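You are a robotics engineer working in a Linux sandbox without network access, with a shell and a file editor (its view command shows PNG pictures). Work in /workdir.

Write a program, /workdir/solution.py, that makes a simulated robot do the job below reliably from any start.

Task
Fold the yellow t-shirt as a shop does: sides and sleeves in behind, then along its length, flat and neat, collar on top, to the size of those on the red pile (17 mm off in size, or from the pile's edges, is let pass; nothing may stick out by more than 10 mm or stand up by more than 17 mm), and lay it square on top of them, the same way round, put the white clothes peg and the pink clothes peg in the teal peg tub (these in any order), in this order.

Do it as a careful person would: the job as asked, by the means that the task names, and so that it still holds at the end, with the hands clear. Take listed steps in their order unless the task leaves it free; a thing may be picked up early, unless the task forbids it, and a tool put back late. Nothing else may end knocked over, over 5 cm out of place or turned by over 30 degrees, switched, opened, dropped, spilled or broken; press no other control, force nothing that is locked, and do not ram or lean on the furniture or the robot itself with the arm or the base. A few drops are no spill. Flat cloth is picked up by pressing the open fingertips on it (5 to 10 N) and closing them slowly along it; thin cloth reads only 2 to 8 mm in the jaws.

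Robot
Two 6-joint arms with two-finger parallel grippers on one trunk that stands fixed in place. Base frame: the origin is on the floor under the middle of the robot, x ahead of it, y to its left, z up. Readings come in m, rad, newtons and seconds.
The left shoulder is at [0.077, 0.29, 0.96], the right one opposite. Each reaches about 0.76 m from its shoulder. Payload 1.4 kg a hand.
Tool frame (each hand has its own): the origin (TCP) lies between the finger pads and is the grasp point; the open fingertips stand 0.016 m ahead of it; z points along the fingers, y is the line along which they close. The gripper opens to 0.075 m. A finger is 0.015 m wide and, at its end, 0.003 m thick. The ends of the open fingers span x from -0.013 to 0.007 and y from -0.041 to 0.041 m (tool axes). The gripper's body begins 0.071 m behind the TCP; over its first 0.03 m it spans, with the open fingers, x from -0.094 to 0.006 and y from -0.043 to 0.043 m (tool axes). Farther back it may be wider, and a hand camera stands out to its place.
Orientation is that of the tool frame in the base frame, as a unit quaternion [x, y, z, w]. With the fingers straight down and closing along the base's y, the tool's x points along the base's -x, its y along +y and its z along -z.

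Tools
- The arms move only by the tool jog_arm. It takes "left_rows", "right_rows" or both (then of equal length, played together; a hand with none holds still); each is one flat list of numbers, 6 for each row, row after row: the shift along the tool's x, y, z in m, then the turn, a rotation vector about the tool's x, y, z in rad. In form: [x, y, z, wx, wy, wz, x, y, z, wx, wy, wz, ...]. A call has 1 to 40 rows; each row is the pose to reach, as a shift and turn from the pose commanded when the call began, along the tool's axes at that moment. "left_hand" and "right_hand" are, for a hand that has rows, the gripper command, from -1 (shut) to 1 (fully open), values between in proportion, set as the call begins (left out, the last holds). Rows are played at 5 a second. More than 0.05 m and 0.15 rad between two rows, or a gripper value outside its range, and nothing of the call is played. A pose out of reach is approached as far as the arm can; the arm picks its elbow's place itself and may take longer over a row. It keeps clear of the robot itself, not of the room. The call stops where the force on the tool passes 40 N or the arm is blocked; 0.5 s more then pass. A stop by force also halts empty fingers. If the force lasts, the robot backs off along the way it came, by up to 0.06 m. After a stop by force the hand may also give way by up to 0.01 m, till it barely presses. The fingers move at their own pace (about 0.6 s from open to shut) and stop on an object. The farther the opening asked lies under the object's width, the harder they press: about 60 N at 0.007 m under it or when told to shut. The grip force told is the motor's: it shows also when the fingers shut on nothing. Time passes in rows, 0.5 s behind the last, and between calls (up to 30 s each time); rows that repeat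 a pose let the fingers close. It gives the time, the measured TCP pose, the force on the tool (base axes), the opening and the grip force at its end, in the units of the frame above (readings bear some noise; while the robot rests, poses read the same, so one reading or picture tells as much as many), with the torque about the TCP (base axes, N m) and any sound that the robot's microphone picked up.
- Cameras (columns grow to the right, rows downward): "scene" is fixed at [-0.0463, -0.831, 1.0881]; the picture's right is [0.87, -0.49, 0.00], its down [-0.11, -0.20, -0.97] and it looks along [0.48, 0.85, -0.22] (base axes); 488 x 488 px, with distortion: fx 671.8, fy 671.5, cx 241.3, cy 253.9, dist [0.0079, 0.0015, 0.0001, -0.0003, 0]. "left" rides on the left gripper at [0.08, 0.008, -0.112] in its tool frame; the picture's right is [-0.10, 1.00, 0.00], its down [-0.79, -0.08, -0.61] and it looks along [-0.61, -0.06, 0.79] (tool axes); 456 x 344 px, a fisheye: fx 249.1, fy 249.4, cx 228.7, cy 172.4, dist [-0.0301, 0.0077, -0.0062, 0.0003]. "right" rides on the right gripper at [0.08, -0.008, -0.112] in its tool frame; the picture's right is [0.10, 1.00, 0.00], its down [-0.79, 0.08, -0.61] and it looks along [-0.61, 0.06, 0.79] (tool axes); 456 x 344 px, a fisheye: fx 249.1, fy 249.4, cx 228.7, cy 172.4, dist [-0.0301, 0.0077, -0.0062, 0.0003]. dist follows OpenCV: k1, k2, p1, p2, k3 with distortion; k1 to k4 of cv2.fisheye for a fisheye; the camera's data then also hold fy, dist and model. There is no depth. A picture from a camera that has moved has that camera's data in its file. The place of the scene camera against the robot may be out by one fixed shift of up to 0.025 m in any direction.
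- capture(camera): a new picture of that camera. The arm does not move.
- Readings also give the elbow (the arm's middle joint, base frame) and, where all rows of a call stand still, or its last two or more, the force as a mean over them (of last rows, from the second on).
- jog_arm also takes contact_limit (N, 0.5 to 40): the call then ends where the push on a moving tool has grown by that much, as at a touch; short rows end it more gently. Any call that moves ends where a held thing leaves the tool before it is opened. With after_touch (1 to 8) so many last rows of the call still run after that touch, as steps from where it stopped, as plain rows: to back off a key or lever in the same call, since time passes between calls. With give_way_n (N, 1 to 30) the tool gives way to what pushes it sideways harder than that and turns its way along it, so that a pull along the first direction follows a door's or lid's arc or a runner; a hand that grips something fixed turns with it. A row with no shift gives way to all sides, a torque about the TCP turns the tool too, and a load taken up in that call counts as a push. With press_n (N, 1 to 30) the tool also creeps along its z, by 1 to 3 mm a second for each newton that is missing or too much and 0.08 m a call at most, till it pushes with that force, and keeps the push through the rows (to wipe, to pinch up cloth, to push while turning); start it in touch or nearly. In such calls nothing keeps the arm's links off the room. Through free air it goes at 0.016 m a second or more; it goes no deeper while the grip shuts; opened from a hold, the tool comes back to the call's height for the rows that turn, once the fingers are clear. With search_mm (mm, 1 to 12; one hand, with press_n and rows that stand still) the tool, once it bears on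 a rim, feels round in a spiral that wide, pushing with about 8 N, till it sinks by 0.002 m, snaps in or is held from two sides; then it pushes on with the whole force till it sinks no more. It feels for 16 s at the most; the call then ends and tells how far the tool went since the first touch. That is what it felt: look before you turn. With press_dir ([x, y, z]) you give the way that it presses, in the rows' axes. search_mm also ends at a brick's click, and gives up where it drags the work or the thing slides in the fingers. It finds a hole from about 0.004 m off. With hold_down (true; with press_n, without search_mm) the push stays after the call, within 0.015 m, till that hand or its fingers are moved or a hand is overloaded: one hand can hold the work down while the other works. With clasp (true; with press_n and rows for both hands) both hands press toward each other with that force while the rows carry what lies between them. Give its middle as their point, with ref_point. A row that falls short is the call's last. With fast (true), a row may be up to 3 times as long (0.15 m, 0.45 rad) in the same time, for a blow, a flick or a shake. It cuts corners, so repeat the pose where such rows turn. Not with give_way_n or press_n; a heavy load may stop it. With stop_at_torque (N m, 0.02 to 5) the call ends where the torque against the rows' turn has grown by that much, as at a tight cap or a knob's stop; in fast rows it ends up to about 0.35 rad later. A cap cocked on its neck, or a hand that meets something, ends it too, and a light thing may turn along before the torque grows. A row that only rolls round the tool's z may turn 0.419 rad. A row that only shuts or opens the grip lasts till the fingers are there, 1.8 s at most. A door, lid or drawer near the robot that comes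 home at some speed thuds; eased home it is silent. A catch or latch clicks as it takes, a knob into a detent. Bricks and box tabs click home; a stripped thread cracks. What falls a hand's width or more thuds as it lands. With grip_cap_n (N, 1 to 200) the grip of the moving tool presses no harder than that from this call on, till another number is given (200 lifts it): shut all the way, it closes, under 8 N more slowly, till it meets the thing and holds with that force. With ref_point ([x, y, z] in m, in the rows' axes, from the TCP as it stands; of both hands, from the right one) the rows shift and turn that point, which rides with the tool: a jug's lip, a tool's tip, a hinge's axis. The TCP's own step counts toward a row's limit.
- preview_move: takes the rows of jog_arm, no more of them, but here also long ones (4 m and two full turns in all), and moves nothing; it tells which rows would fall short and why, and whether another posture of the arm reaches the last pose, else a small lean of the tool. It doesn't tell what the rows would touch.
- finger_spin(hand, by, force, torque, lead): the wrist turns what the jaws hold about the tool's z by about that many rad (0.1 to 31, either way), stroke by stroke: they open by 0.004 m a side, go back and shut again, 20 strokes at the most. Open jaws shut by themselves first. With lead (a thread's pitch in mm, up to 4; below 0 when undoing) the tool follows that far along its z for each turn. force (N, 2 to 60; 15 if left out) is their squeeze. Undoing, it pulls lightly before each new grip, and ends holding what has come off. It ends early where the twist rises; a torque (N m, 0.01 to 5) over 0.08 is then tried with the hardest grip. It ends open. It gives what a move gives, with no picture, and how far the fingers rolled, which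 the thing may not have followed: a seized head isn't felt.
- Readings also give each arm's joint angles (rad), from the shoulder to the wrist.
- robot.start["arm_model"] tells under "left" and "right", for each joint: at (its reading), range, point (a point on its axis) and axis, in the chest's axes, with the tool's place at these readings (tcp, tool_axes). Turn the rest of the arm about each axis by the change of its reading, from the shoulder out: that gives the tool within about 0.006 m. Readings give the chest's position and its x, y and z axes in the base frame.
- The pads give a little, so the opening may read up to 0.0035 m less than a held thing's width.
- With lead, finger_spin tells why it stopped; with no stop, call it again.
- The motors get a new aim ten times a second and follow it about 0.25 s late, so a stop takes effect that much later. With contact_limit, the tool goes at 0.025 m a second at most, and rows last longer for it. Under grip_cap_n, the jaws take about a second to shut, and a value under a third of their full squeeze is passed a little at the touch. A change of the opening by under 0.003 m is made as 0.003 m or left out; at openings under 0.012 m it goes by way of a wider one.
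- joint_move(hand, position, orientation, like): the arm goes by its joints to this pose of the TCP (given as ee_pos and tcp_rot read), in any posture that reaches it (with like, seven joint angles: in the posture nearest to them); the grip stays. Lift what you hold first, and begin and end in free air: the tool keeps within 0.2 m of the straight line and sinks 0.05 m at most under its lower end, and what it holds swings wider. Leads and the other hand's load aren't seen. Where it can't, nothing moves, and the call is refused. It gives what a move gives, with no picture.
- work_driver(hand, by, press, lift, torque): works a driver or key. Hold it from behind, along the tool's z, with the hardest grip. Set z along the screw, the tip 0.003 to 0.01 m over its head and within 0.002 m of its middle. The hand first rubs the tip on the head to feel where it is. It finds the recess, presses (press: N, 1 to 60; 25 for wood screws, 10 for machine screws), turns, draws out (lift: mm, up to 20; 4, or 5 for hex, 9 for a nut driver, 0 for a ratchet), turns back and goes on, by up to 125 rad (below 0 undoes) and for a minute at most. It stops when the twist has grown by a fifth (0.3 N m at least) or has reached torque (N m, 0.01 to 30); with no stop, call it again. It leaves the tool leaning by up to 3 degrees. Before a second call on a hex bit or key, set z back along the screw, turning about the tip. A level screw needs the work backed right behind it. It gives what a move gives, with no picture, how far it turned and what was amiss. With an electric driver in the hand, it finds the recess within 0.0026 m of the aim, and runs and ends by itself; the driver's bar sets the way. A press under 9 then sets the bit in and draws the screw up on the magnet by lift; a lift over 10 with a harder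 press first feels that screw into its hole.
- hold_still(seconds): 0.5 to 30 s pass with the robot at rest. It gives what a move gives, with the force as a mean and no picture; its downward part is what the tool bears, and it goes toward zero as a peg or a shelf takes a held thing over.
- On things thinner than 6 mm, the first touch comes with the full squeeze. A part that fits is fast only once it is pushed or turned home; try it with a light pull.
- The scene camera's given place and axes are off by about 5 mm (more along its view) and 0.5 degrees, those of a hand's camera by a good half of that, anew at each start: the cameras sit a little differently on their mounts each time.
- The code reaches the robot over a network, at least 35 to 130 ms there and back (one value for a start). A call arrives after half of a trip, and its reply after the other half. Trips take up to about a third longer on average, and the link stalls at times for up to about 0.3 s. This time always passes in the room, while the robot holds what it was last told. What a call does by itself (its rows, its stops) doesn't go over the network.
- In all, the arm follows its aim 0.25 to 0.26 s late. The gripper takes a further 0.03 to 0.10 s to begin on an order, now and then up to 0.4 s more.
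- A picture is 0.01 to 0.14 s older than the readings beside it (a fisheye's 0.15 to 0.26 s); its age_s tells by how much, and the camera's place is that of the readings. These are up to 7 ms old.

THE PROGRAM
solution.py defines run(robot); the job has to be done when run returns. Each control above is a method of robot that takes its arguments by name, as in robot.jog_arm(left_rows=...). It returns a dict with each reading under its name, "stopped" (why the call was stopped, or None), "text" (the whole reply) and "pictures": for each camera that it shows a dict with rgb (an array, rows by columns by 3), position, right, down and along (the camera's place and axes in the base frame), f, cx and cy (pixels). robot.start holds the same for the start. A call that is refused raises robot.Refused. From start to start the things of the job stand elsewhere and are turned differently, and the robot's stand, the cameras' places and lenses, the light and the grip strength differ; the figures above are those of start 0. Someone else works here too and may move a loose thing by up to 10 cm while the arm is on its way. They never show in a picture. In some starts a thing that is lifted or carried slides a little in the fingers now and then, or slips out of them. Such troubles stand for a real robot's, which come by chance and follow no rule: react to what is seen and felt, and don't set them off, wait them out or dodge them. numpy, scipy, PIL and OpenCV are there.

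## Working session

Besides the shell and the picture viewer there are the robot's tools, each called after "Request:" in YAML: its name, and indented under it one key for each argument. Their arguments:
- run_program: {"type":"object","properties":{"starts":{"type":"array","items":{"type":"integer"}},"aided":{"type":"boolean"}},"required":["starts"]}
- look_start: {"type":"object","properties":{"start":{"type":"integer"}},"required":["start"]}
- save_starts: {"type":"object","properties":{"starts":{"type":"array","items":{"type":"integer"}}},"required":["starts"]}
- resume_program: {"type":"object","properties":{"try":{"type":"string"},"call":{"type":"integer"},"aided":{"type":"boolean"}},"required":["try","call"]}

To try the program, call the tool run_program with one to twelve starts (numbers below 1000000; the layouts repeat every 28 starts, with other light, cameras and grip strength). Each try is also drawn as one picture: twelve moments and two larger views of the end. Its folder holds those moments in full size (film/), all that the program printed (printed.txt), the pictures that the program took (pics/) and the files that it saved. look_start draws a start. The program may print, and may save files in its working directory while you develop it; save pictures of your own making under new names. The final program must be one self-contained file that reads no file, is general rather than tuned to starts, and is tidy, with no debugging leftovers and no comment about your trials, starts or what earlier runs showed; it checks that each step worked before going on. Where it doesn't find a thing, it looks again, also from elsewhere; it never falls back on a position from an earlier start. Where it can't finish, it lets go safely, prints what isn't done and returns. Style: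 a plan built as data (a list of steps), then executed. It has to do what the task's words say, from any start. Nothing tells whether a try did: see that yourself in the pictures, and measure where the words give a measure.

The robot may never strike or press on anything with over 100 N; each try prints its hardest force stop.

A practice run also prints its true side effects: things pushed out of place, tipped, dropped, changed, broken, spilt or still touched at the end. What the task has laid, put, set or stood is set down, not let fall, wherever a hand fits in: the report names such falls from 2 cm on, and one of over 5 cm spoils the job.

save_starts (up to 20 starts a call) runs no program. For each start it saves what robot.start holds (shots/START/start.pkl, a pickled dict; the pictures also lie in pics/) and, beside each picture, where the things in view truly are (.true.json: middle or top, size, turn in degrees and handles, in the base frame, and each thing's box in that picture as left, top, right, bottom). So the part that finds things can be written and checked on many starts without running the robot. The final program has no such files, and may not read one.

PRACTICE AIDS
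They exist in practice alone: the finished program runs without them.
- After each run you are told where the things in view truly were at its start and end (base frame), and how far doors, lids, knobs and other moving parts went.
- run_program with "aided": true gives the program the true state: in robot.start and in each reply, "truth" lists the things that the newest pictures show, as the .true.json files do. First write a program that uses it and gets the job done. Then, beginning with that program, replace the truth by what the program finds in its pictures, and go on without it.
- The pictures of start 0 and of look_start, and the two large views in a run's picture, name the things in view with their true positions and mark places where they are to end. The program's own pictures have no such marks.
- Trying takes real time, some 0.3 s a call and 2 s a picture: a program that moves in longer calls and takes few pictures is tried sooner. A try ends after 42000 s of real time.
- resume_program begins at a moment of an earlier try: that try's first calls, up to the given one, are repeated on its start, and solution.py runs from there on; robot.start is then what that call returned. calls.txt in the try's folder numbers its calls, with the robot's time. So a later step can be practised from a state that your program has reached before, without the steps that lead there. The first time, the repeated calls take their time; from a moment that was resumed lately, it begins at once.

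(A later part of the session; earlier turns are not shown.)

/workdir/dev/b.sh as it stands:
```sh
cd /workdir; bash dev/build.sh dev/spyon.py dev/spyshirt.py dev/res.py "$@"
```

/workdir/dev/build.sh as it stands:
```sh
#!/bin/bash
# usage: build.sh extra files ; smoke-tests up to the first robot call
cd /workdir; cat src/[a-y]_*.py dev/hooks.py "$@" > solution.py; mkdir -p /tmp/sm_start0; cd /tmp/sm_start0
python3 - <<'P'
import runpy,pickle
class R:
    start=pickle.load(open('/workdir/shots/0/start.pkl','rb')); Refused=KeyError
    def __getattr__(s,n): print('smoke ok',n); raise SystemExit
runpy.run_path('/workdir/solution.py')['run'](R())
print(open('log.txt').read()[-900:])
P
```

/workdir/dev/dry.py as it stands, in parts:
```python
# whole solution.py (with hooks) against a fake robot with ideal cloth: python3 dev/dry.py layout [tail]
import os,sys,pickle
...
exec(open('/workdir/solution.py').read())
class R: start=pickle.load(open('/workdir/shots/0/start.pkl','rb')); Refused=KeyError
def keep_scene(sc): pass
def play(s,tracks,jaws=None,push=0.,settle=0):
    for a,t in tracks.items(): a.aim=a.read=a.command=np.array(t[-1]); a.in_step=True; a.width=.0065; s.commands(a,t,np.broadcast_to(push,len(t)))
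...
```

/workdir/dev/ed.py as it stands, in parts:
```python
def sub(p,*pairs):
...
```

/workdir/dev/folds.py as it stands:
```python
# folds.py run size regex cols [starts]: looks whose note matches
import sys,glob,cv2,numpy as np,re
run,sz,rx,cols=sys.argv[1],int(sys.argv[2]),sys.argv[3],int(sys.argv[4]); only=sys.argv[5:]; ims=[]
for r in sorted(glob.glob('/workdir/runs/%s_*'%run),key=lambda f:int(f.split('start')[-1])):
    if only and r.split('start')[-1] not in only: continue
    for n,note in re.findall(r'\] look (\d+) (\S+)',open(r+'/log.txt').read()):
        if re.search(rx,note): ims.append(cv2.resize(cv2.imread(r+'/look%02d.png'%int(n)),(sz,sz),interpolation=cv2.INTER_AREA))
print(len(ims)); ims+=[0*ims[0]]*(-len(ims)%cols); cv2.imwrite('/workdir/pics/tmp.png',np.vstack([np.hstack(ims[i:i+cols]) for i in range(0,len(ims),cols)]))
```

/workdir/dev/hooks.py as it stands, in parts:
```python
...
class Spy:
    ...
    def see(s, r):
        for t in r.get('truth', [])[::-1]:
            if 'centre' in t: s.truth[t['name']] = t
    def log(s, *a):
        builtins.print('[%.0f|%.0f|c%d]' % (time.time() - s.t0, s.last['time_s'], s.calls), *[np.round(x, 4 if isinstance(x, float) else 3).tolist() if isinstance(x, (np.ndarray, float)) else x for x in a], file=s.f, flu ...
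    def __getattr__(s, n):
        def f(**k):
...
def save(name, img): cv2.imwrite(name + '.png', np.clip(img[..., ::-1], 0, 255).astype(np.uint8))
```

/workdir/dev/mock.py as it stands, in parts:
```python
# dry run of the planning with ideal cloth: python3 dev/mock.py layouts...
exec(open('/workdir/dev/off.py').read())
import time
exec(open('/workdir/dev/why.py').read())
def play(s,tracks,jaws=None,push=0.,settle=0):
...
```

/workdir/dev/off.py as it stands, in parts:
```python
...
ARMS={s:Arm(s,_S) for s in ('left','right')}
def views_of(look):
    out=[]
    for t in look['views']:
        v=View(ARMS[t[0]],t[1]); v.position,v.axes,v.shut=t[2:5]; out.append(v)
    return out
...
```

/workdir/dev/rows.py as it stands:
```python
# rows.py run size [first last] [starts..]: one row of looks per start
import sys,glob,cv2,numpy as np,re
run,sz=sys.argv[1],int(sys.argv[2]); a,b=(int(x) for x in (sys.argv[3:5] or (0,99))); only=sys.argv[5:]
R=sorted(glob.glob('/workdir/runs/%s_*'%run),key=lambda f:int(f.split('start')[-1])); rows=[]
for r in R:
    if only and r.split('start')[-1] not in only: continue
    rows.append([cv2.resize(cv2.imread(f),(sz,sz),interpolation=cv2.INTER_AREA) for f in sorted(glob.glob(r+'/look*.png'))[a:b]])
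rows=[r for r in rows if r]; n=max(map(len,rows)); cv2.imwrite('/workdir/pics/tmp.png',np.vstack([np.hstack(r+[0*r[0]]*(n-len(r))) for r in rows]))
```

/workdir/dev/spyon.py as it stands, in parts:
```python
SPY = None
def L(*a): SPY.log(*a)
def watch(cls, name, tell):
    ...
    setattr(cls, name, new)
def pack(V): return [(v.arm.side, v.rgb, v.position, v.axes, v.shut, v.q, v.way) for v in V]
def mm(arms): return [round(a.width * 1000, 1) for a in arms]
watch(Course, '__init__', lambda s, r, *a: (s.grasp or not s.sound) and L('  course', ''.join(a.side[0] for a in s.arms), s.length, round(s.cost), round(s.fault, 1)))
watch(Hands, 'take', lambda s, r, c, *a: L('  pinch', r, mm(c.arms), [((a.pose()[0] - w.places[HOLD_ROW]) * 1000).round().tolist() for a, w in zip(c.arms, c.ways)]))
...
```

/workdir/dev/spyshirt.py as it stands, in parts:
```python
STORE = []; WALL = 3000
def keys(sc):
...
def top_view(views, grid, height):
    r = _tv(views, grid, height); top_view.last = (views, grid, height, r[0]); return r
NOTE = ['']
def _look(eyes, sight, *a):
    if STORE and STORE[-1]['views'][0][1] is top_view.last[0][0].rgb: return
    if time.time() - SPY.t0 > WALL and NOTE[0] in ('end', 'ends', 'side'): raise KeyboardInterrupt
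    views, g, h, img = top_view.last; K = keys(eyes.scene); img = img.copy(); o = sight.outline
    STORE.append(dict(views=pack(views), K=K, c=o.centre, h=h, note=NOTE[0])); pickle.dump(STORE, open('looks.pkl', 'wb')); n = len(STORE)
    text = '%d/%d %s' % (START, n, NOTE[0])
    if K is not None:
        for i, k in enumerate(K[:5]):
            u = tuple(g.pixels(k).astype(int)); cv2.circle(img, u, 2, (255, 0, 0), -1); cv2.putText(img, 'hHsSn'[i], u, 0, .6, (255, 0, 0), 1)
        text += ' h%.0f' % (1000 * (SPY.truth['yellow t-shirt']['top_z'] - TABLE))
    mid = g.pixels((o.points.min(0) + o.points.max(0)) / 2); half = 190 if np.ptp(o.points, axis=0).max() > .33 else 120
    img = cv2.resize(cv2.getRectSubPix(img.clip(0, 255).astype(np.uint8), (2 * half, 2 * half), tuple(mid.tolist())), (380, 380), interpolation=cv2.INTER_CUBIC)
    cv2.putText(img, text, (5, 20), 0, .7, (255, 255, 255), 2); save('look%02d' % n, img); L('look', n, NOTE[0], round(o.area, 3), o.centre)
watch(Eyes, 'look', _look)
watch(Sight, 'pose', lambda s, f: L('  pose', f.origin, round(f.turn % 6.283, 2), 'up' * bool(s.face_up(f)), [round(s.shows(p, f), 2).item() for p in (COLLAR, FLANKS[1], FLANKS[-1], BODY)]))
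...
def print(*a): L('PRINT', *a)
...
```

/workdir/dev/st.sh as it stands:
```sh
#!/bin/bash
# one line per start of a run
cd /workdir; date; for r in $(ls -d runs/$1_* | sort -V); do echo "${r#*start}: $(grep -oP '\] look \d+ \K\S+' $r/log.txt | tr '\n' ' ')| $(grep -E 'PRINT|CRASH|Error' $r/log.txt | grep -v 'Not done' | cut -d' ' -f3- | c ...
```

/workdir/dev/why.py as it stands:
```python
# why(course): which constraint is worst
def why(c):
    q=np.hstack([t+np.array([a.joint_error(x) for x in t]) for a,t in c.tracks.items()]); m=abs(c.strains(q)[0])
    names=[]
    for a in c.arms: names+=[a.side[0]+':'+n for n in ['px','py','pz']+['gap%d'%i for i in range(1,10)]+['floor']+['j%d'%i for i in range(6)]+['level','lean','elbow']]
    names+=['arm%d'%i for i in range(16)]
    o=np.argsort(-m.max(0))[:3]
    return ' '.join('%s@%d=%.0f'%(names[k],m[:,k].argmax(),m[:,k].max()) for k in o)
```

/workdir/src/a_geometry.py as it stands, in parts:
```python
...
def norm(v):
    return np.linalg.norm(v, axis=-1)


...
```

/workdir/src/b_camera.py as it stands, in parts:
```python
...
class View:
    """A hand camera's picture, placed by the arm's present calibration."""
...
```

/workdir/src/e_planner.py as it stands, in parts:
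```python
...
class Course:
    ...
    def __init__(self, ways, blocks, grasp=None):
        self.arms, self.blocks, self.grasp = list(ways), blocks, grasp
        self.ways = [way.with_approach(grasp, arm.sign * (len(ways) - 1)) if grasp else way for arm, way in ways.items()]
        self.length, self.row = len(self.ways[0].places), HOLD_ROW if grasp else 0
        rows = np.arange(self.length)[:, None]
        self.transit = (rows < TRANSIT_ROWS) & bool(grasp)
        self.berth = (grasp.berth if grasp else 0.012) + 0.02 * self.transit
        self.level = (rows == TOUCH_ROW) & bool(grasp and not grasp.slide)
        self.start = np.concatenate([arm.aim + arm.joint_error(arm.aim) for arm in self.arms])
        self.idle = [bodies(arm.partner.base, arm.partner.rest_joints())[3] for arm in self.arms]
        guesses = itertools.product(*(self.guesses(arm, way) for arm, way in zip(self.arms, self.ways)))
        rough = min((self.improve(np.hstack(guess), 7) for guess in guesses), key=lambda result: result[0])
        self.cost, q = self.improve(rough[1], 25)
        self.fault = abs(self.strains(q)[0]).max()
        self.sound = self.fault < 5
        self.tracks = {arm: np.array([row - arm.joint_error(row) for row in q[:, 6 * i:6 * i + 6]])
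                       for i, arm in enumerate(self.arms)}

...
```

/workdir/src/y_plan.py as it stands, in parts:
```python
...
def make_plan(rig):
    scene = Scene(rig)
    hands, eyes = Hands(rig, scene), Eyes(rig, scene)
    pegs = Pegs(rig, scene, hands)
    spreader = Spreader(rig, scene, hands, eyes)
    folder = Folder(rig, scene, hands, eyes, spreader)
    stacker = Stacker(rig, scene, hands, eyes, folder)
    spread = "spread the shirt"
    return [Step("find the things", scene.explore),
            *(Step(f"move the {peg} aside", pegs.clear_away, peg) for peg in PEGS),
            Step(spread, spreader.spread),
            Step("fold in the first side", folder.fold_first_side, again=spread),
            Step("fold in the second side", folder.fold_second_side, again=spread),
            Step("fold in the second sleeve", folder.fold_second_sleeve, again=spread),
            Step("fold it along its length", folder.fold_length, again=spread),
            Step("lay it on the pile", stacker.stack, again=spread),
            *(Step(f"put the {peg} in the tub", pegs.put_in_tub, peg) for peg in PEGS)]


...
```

```bash
cd /workdir && python3 - <<'P'
exec(open('dev/ed.py').read())
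sub('src/e',"self.berth = (grasp.berth if grasp else 0.012) + 0.02 * self.transit","self.berth = np.r_[0.012, 0.012, [grasp.berth if grasp else 0.012] * 7] + 0.02 * self.transit")
sub('dev/spyon.py',"(v.arm.side, v.rgb, v.position","(v.arm.side, cv2.imencode('.jpg', v.rgb[..., ::-1], [1, 97, cv2.IMWRITE_JPEG_SAMPLING_FACTOR, cv2.IMWRITE_JPEG_SAMPLING_FACTOR_444])[1], v.position",
"L('  course', ''.join(a.side[0] for a in s.arms), s.length, round(s.cost), round(s.fault, 1)))","L('  course', ''.join(a.side[0] for a in s.arms), s.length, round(s.cost), round(s.fault, 1), why(s) * bool(s.fault > 3)))",
"SPY = None\n","SPY = None\n"+open('dev/why.py').read())
sub('dev/off.py',"View(ARMS[t[0]],t[1])","View(ARMS[t[0]],t[1] if t[1].ndim==3 else cv2.imdecode(t[1],1)[...,::-1])")
sub('dev/spyshirt.py',"WALL = 3000","WALL = 3300; LAST = [None]",
"    if STORE and STORE[-1]['views'][0][1] is top_view.last[0][0].rgb: return\n","    if LAST[0] is top_view.last[0][0].rgb: return\n    LAST[0] = top_view.last[0][0].rgb\n",
"('end', 'ends', 'side')","('end', 'ends', 'across', 'middle')",
"h=h, note=NOTE[0])","h=h, note=NOTE[0], truth=dict(SPY.truth))",
"L('look', n, NOTE[0], round(o.area, 3), o.centre)\n","L('look', n, NOTE[0], round(o.area, 3), o.centre, text.split()[-1])\n    if NOTE[0] in ('its_length', 'the_pile'):\n        for cam in ('scene',): save('side%02d' % n, np.array(SPY.capture(camera=cam)['pictures'][cam]['rgb']))\n        L('  truth', *[{k: v for k, v in SPY.truth.get(t, {}).items() if k not in ('name', 'box', 'own_corners')} for t in ('yellow t-shirt', 'folded red t-shirt')])\n")
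sub('dev/hooks.py',"            if 'centre' in t: s.truth[t['name']] = t\n","""            if 'centre' in t:
                o = s.truth.get(t['name']); s.truth[t['name']] = t
                if o and t['name'] != 'yellow t-shirt' and 'peg ' not in t['name'] + ' ' * ('tub' not in t['name']) and np.linalg.norm(np.subtract(o['centre'], t['centre'])) > .004: s.log('   MOVED', t['name'], o['centre'], t['centre'])
""".replace("'peg ' not in t['name'] + ' ' * ('tub' not in t['name'])","not t['name'].endswith('peg')"))
sub('dev/dry.py',"class R: start","class R:\n  def capture(camera): return dict(pictures={camera:dict(rgb=np.zeros((4,4,3)))})\n  start")
P
python3 dev/mock.py 50; bash dev/build.sh dev/spyon.py dev/spyshirt.py && python3 dev/dry.py 3 12; python3 -c "
import json;print([t for t in json.load(open('shots/3/pics/000_scene.true.json')) if 'shirt' in str(t)][:3])" 2>&1 | cut -c1-1200
```

```text
 50: R(0.40 -0.02 -103) l0 | C(0.70 0.02 5) rl0 | D(0.51 0.44 174) rl3 | F(0.48 0.46 174) lr3 | G l0 l0 | H(0.45 0.30 -6) lr1 | 8ssmoke ok joint_move
[14|0|c1]   packet [0.189, 0.232] [0.397, 0.267] 6.2587
[14|0|c1]   course r 60 249 0.9 
[14|0|c1]   pinch True [6.5] [[0.0, 0.0, 0.0]]
[14|0|c1]   follow True [6.5] [[0.0, -0.0, 1.0]]
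[14|0|c1]   open from [6.5]
[15|0|c1] look 9 the_pile 0.043 [0.605, -0.276] h10
[15|0|c2]   truth {'neck': [0, 0, 0], 'centre': [0, 0, 0], 'top_z': 0.75} {'centre': [0, 0, 0], 'yaw': 0}
[15|0|c2]   packet [0.189, 0.232] [0.605, -0.276] 4.882
[15|0|c2]   RESULT [0.189, 0.232] [-0.0, 0.0] -0.0018
[15|0|c2] STEP put the white peg in the tub
[15|0|c2] STEP put the pink peg in the tub
[15|0|c2] PRINT Done.

[]
```

Request:
run_program:
  starts: [84,85,87,88,90,92,94,95,97,100,104,111]
  aided: true

```text
start 84: the program ran to its end; ended at 531 s after 338 calls; force stops 0; side effects: none; picture: runs/045_start84/film.png
truly, at the start (base frame, m): yellow t-shirt middle [0.548, 0.274, 0.766], its own corners (two of the hem, then the upper outer ends) [[0.567, 0.274, 0.741], [0.516, 0.317, 0.741], [0.483, 0.343, 0.745], [0.635, 0.227, 0.741]], the middle of its top edge [0.51, 0.382, 0.741], 24% lying open; white clothes peg middle [0.462, 0.08, 0.748], turned -107.0 degrees; teal peg tub top [0.381, -0.233, 0.744], turned -80.0 degrees; pink clothes peg middle [0.395, -0.083, 0.748], turned -4.0 degrees; teal peg tub middle [0.381, -0.233, 0.76], turned -80.0 degrees; folded red t-shirt middle [0.592, -0.113, 0.771], turned -83.0 degrees; folded red t-shirt middle [0.592, -0.105, 0.75], turned -86.0 degrees
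truly, at the end (base frame, m): yellow t-shirt middle [0.384, -0.052, 0.757], its own corners (two of the hem, then the upper outer ends) [[0.313, 0.081, 0.691], [0.346, 0.018, 0.741], [0.451, 0.006, 0.741], [0.44, 0.029, 0.743]], the middle of its top edge [0.411, -0.061, 0.788], 25% lying open; white clothes peg middle [0.62, -0.273, 0.748], turned 151.0 degrees; teal peg tub top [0.381, -0.233, 0.744], turned -80.0 degrees; pink clothes peg middle [0.515, -0.284, 0.748], turned 35.0 degrees; folded red t-shirt middle [0.592, -0.113, 0.771], turned -83.0 degrees; teal peg tub middle [0.381, -0.233, 0.76], turned -80.0 degrees; folded red t-shirt middle [0.592, -0.105, 0.75], turned -86.0 degrees
truly, parts that move: top dark chest of drawers dark drawer slides from 0 (shut) to 313 (open) mm: 0 at the start, 0 to 0 on the way, 0 at the end

start 85: the program ran to its end; ended at 568 s after 346 calls; force stops 0; side effects: none; picture: runs/045_start85/film.png
truly, at the start (base frame, m): yellow t-shirt middle [0.54, 0.334, 0.766], its own corners (two of the hem, then the upper outer ends) [[0.558, 0.327, 0.741], [0.524, 0.385, 0.741], [0.503, 0.421, 0.745], [0.606, 0.26, 0.741]], the middle of its top edge [0.541, 0.449, 0.741], 24% lying open; white clothes peg middle [0.339, 0.044, 0.748], turned 112.0 degrees; teal peg tub top [0.342, -0.218, 0.744], turned -83.0 degrees; pink clothes peg middle [0.394, -0.064, 0.748], turned 43.0 degrees; teal peg tub middle [0.342, -0.218, 0.76], turned -83.0 degrees
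truly, at the end (base frame, m): yellow t-shirt middle [0.431, 0.182, 0.755], its own corners (two of the hem, then the upper outer ends) [[0.58, 0.383, 0.745], [0.403, 0.284, 0.777], [0.379, -0.067, 0.747], [0.48, 0.291, 0.748]], the middle of its top edge [0.34, 0.156, 0.742], 39% lying open; white clothes peg middle [0.455, -0.216, 0.748], turned 127.0 degrees; teal peg tub top [0.342, -0.218, 0.744], turned -83.0 degrees; pink clothes peg middle [0.552, -0.24, 0.748], turned 37.0 degrees; folded red t-shirt middle [0.611, -0.091, 0.771], turned -105.0 degrees; folded red t-shirt middle [0.609, -0.088, 0.75], turned -108.0 degrees; teal peg tub middle [0.342, -0.218, 0.76], turned -83.0 degrees
truly, parts that move: top dark chest of drawers dark drawer slides from 0 (shut) to 313 (open) mm: 0 at the start, 0 to 0 on the way, 0 at the end

start 87: the program ran to its end; ended at 606 s after 356 calls; force stops 0; side effects: none; picture: runs/045_start87/film.png
truly, at the start (base frame, m): yellow t-shirt middle [0.596, 0.038, 0.766], its own corners (two of the hem, then the upper outer ends) [[0.612, 0.028, 0.741], [0.588, 0.091, 0.741], [0.572, 0.13, 0.745], [0.649, -0.045, 0.741]], the middle of its top edge [0.614, 0.151, 0.741], 24% lying open; white clothes peg middle [0.333, -0.132, 0.748], turned 33.0 degrees; teal peg tub top [0.374, -0.352, 0.744], turned -104.0 degrees; pink clothes peg middle [0.379, -0.244, 0.748], turned 145.0 degrees; teal peg tub middle [0.374, -0.352, 0.76], turned -104.0 degrees; folded red t-shirt middle [0.599, -0.29, 0.771], turned -81.0 degrees; folded red t-shirt middle [0.598, -0.281, 0.75], turned -84.0 degrees
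truly, at the end (base frame, m): yellow t-shirt middle [0.42, 0.005, 0.755], its own corners (two of the hem, then the upper outer ends) [[0.576, 0.122, 0.759], [0.465, 0.206, 0.742], [0.474, -0.034, 0.741], [0.444, 0.005, 0.767]], the middle of its top edge [0.333, -0.168, 0.742], 36% lying open; white clothes peg middle [0.616, -0.447, 0.748], turned -21.0 degrees; teal peg tub top [0.374, -0.352, 0.744], turned -104.0 degrees; pink clothes peg middle [0.444, -0.442, 0.748], turned -154.0 degrees; teal peg tub middle [0.374, -0.352, 0.76], turned -104.0 degrees; folded red t-shirt middle [0.599, -0.29, 0.771], turned -81.0 degrees; folded red t-shirt middle [0.598, -0.281, 0.75], turned -84.0 degrees
truly, parts that move: top dark chest of drawers dark drawer slides from 0 (shut) to 313 (open) mm: 0 at the start, 0 to 0 on the way, 0 at the end

start 88: the program ran to its end; ended at 557 s after 340 calls; force stops 0; side effects: none; picture: runs/045_start88/film.png
truly, at the start (base frame, m): yellow t-shirt middle [0.471, 0.214, 0.766], its own corners (two of the hem, then the upper outer ends) [[0.49, 0.211, 0.741], [0.446, 0.261, 0.741], [0.418, 0.293, 0.745], [0.549, 0.154, 0.741]], the middle of its top edge [0.45, 0.327, 0.741], 24% lying open; white clothes peg middle [0.412, 0.062, 0.748], turned -171.0 degrees; teal peg tub top [0.357, -0.208, 0.744], turned -90.0 degrees; pink clothes peg middle [0.349, -0.091, 0.748], turned -65.0 degrees; teal peg tub middle [0.357, -0.208, 0.76], turned -90.0 degrees; folded red t-shirt middle [0.607, -0.126, 0.771], turned -90.0 degrees; folded red t-shirt middle [0.606, -0.123, 0.75], turned -93.0 degrees
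truly, at the end (base frame, m): yellow t-shirt middle [0.453, 0.162, 0.753], its own corners (two of the hem, then the upper outer ends) [[0.373, 0.147, 0.742], [0.52, 0.292, 0.742], [0.444, 0.337, 0.747], [0.342, -0.058, 0.748]], the middle of its top edge [0.366, 0.192, 0.768], 45% lying open; white clothes peg middle [0.448, -0.248, 0.748], turned 155.0 degrees; teal peg tub top [0.357, -0.208, 0.744], turned -90.0 degrees; pink clothes peg middle [0.443, -0.174, 0.748], turned -52.0 degrees; folded red t-shirt middle [0.607, -0.126, 0.771], turned -90.0 degrees; folded red t-shirt middle [0.606, -0.123, 0.75], turned -93.0 degrees
truly, parts that move: top dark chest of drawers dark drawer slides from 0 (shut) to 313 (open) mm: 0 at the start, 0 to 0 on the way, 0 at the end

start 90: the program ran to its end; ended at 595 s after 369 calls; force stops 0; side effects: none; picture: runs/045_start90/film.png
truly, at the start (base frame, m): yellow t-shirt middle [0.684, 0.153, 0.766], its own corners (two of the hem, then the upper outer ends) [[0.701, 0.146, 0.741], [0.67, 0.205, 0.741], [0.649, 0.242, 0.745], [0.746, 0.077, 0.741]], the middle of its top edge [0.688, 0.268, 0.741], 24% lying open; white clothes peg middle [0.435, -0.135, 0.748], turned -66.0 degrees; teal peg tub top [0.437, -0.352, 0.744], turned -99.0 degrees; pink clothes peg middle [0.424, -0.228, 0.748], turned 3.0 degrees; teal peg tub middle [0.437, -0.352, 0.76], turned -99.0 degrees; folded red t-shirt middle [0.695, -0.279, 0.771], turned -102.0 degrees; folded red t-shirt middle [0.693, -0.278, 0.75], turned -105.0 degrees
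truly, at the end (base frame, m): yellow t-shirt middle [0.656, 0.029, 0.752], its own corners (two of the hem, then the upper outer ends) [[0.47, 0.086, 0.747], [0.682, 0.286, 0.755], [0.561, 0.048, 0.761], [0.72, -0.17, 0.741]], the middle of its top edge [0.716, -0.084, 0.742], 50% lying open; white clothes peg middle [0.526, -0.396, 0.748], turned -54.0 degrees; teal peg tub top [0.437, -0.352, 0.744], turned -99.0 degrees; pink clothes peg middle [0.586, -0.404, 0.748], turned -46.0 degrees; folded red t-shirt middle [0.695, -0.279, 0.771], turned -102.0 degrees; folded red t-shirt middle [0.693, -0.278, 0.75], turned -105.0 degrees; teal peg tub middle [0.437, -0.352, 0.76], turned -99.0 degrees
truly, parts that move: top dark chest of drawers dark drawer slides from 0 (shut) to 313 (open) mm: 0 at the start, 0 to 0 on the way, 0 at the end

start 92: the program ran to its end; ended at 521 s after 338 calls; force stops 0; side effects: none; picture: runs/045_start92/film.png
truly, at the start (base frame, m): yellow t-shirt middle [0.507, 0.295, 0.766], its own corners (two of the hem, then the upper outer ends) [[0.521, 0.282, 0.741], [0.511, 0.348, 0.741], [0.504, 0.39, 0.745], [0.541, 0.202, 0.741]], the middle of its top edge [0.549, 0.402, 0.741], 24% lying open; white clothes peg middle [0.318, 0.006, 0.748], turned -90.0 degrees; teal peg tub top [0.336, -0.217, 0.744], turned -102.0 degrees; pink clothes peg middle [0.44, 0.005, 0.748], turned -2.0 degrees; teal peg tub middle [0.336, -0.217, 0.76], turned -102.0 degrees; folded red t-shirt middle [0.567, -0.151, 0.771], turned -90.0 degrees; folded red t-shirt middle [0.565, -0.149, 0.75], turned -93.0 degrees
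truly, at the end (base frame, m): yellow t-shirt middle [0.561, 0.053, 0.759], its own corners (two of the hem, then the upper outer ends) [[0.404, 0.091, 0.742], [0.468, 0.102, 0.742], [0.586, 0.143, 0.743], [0.492, 0.11, 0.777]], the middle of its top edge [0.579, 0.077, 0.784], 26% lying open; white clothes peg middle [0.412, -0.255, 0.748], turned 147.0 degrees; teal peg tub top [0.336, -0.217, 0.744], turned -102.0 degrees; pink clothes peg middle [0.395, -0.136, 0.748], turned -57.0 degrees; folded red t-shirt middle [0.567, -0.151, 0.771], turned -90.0 degrees; folded red t-shirt middle [0.565, -0.149, 0.75], turned -93.0 degrees; teal peg tub middle [0.336, -0.217, 0.76], turned -102.0 degrees
truly, parts that move: top dark chest of drawers dark drawer slides from 0 (shut) to 313 (open) mm: 0 at the start, 0 to 0 on the way, 0 at the end

start 94: the program ran to its end; ended at 872 s after 540 calls; force stops 0; side effects: none; picture: runs/045_start94/film.png
truly, at the start (base frame, m): yellow t-shirt middle [0.532, 0.137, 0.766], its own corners (two of the hem, then the upper outer ends) [[0.55, 0.131, 0.741], [0.514, 0.187, 0.741], [0.491, 0.223, 0.745], [0.6, 0.065, 0.741]], the middle of its top edge [0.528, 0.252, 0.741], 24% lying open; white clothes peg middle [0.404, -0.076, 0.748], turned 179.0 degrees; teal peg tub top [0.277, -0.319, 0.744], turned -89.0 degrees; pink clothes peg middle [0.276, -0.098, 0.748], turned -15.0 degrees; teal peg tub middle [0.277, -0.319, 0.76], turned -89.0 degrees; folded red t-shirt middle [0.52, -0.238, 0.771], turned -77.0 degrees; folded red t-shirt middle [0.519, -0.229, 0.75], turned -80.0 degrees
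truly, at the end (base frame, m): yellow t-shirt middle [0.512, -0.238, 0.795], its own corners (two of the hem, then the upper outer ends) [[0.578, -0.171, 0.787], [0.585, -0.239, 0.796], [0.522, -0.216, 0.787], [0.567, -0.246, 0.811]], the middle of its top edge [0.616, -0.194, 0.783], 29% lying open; white clothes peg middle [0.261, -0.327, 0.752], turned 88.0 degrees; teal peg tub top [0.274, -0.319, 0.744], turned -89.0 degrees; pink clothes peg middle [0.279, -0.32, 0.753], turned 95.0 degrees; teal peg tub middle [0.274, -0.319, 0.76], turned -89.0 degrees; brass oil cup middle [0.32, 0.675, 0.758], turned 180.0 degrees
truly, parts that move: top dark chest of drawers dark drawer slides from 0 (shut) to 313 (open) mm: 0 at the start, 0 to 0 on the way, 0 at the end

start 95: the program ran to its end; ended at 522 s after 355 calls; force stops 0; side effects: none; picture: runs/045_start95/film.png
truly, at the start (base frame, m): yellow t-shirt middle [0.405, 0.173, 0.766], its own corners (two of the hem, then the upper outer ends) [[0.424, 0.173, 0.741], [0.371, 0.213, 0.741], [0.336, 0.238, 0.745], [0.495, 0.13, 0.741]], the middle of its top edge [0.36, 0.278, 0.741], 24% lying open; white clothes peg middle [0.467, -0.072, 0.748], turned -18.0 degrees; teal peg tub top [0.61, -0.262, 0.744], turned -37.0 degrees; pink clothes peg middle [0.514, -0.182, 0.748], turned 21.0 degrees; folded red t-shirt middle [0.669, 0.063, 0.771], turned -31.0 degrees; folded red t-shirt middle [0.662, 0.069, 0.75], turned -33.0 degrees
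truly, at the end (base frame, m): yellow t-shirt middle [0.655, 0.061, 0.794], its own corners (two of the hem, then the upper outer ends) [[0.629, 0.173, 0.784], [0.695, 0.138, 0.792], [0.651, 0.089, 0.787], [0.707, 0.073, 0.799]], the middle of its top edge [0.676, 0.176, 0.783], 29% lying open; white clothes peg middle [0.593, -0.29, 0.752], turned -30.0 degrees; teal peg tub top [0.601, -0.269, 0.744], turned -33.0 degrees; pink clothes peg middle [0.605, -0.257, 0.752], turned -34.0 degrees

start 97: the program ran to its end; ended at 525 s after 343 calls; force stops 0; side effects: none; picture: runs/045_start97/film.png
truly, at the start (base frame, m): yellow t-shirt middle [0.449, 0.173, 0.766], its own corners (two of the hem, then the upper outer ends) [[0.468, 0.175, 0.741], [0.412, 0.211, 0.741], [0.375, 0.232, 0.745], [0.542, 0.138, 0.741]], the middle of its top edge [0.396, 0.275, 0.741], 24% lying open; white clothes peg middle [0.468, -0.018, 0.748], turned -16.0 degrees; pink clothes peg middle [0.536, -0.129, 0.748], turned -173.0 degrees
truly, at the end (base frame, m): yellow t-shirt middle [0.476, 0.246, 0.752], its own corners (two of the hem, then the upper outer ends) [[0.476, -0.041, 0.753], [0.624, 0.225, 0.742], [0.442, 0.468, 0.748], [0.48, 0.306, 0.761]], the middle of its top edge [0.453, 0.347, 0.742], 43% lying open; white clothes peg middle [0.566, -0.196, 0.748], turned -11.0 degrees; teal peg tub top [0.654, -0.249, 0.744], turned -44.0 degrees; pink clothes peg middle [0.612, -0.156, 0.748], turned 179.0 degrees; folded red t-shirt middle [0.725, -0.016, 0.771], turned -32.0 degrees

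start 100: the program ran to its end; ended at 602 s after 408 calls; force stops 0; side effects: none; picture: runs/045_start100/film.png
truly, at the start (base frame, m): yellow t-shirt middle [0.414, 0.307, 0.766], its own corners (two of the hem, then the upper outer ends) [[0.43, 0.316, 0.741], [0.364, 0.327, 0.741], [0.323, 0.334, 0.745], [0.512, 0.311, 0.741]], the middle of its top edge [0.325, 0.381, 0.741], 24% lying open; white clothes peg middle [0.463, 0.005, 0.748], turned -65.0 degrees; teal peg tub top [0.609, -0.17, 0.744], turned -30.0 degrees; pink clothes peg middle [0.491, -0.089, 0.748], turned 30.0 degrees
truly, at the end (base frame, m): yellow t-shirt middle [0.725, 0.037, 0.794], its own corners (two of the hem, then the upper outer ends) [[0.731, 0.125, 0.785], [0.804, 0.063, 0.792], [0.725, 0.025, 0.786], [0.782, 0.069, 0.802]], the middle of its top edge [0.787, 0.134, 0.783], 29% lying open; white clothes peg middle [0.611, -0.191, 0.752], turned -22.0 degrees; teal peg tub top [0.602, -0.177, 0.744], turned -26.0 degrees; pink clothes peg middle [0.609, -0.163, 0.753], turned 162.0 degrees

start 104: the program ran to its end; ended at 581 s after 344 calls; force stops 0; side effects: none; picture: runs/045_start104/film.png
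truly, at the start (base frame, m): yellow t-shirt middle [0.534, 0.133, 0.766], its own corners (two of the hem, then the upper outer ends) [[0.553, 0.13, 0.741], [0.506, 0.179, 0.741], [0.477, 0.209, 0.745], [0.615, 0.076, 0.741]], the middle of its top edge [0.507, 0.245, 0.741], 24% lying open; white clothes peg middle [0.283, -0.176, 0.748], turned 86.0 degrees; teal peg tub top [0.327, -0.292, 0.744], turned 103.0 degrees; pink clothes peg middle [0.372, -0.088, 0.748], turned -104.0 degrees; teal peg tub middle [0.327, -0.292, 0.76], turned 103.0 degrees; folded red t-shirt middle [0.58, -0.114, 0.771], turned -61.0 degrees; folded red t-shirt middle [0.576, -0.116, 0.75], turned -64.0 degrees
truly, at the end (base frame, m): yellow t-shirt middle [0.572, 0.213, 0.75], its own corners (two of the hem, then the upper outer ends) [[0.555, 0.431, 0.742], [0.445, 0.34, 0.76], [0.694, 0.156, 0.754], [0.434, 0.191, 0.741]], the middle of its top edge [0.65, 0.055, 0.742], 55% lying open; white clothes peg middle [0.283, -0.176, 0.748], turned 86.0 degrees; teal peg tub top [0.327, -0.292, 0.744], turned 103.0 degrees; pink clothes peg middle [0.587, -0.318, 0.748], turned -145.0 degrees; teal peg tub middle [0.327, -0.292, 0.76], turned 103.0 degrees
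truly, parts that move: top dark chest of drawers dark drawer slides from 0 (shut) to 313 (open) mm: 0 at the start, 0 to 0 on the way, 0 at the end

start 111: the program ran to its end; ended at 507 s after 343 calls; force stops 0; side effects: none; picture: runs/045_start111/film.png
truly, at the start (base frame, m): yellow t-shirt middle [0.592, 0.094, 0.766], its own corners (two of the hem, then the upper outer ends) [[0.611, 0.096, 0.741], [0.556, 0.134, 0.741], [0.521, 0.157, 0.745], [0.683, 0.055, 0.741]], the middle of its top edge [0.544, 0.199, 0.741], 24% lying open; white clothes peg middle [0.368, -0.167, 0.748], turned 38.0 degrees; teal peg tub top [0.343, -0.402, 0.744], turned -68.0 degrees; pink clothes peg middle [0.337, -0.264, 0.748], turned -7.0 degrees; teal peg tub middle [0.343, -0.402, 0.76], turned -68.0 degrees; folded red t-shirt middle [0.577, -0.311, 0.771], turned -59.0 degrees; folded red t-shirt middle [0.573, -0.312, 0.75], turned -62.0 degrees
truly, at the end (base frame, m): yellow t-shirt middle [0.567, -0.302, 0.794], its own corners (two of the hem, then the upper outer ends) [[0.573, -0.225, 0.788], [0.62, -0.269, 0.798], [0.561, -0.296, 0.786], [0.639, -0.278, 0.806]], the middle of its top edge [0.66, -0.22, 0.779], 30% lying open; white clothes peg middle [0.318, -0.41, 0.753], turned -64.0 degrees; teal peg tub top [0.34, -0.404, 0.744], turned -68.0 degrees; pink clothes peg middle [0.353, -0.402, 0.752], turned -67.0 degrees; teal peg tub middle [0.34, -0.404, 0.76], turned -68.0 degrees; brass oil cup middle [0.37, 0.575, 0.758], turned 180.0 degrees; brass oil cup middle [0.37, 0.647, 0.758], turned 180.0 degrees
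truly, parts that move: top dark chest of drawers dark drawer slides from 0 (shut) to 313 (open) mm: 0 at the start, 0 to 0 on the way, 0 at the end
```

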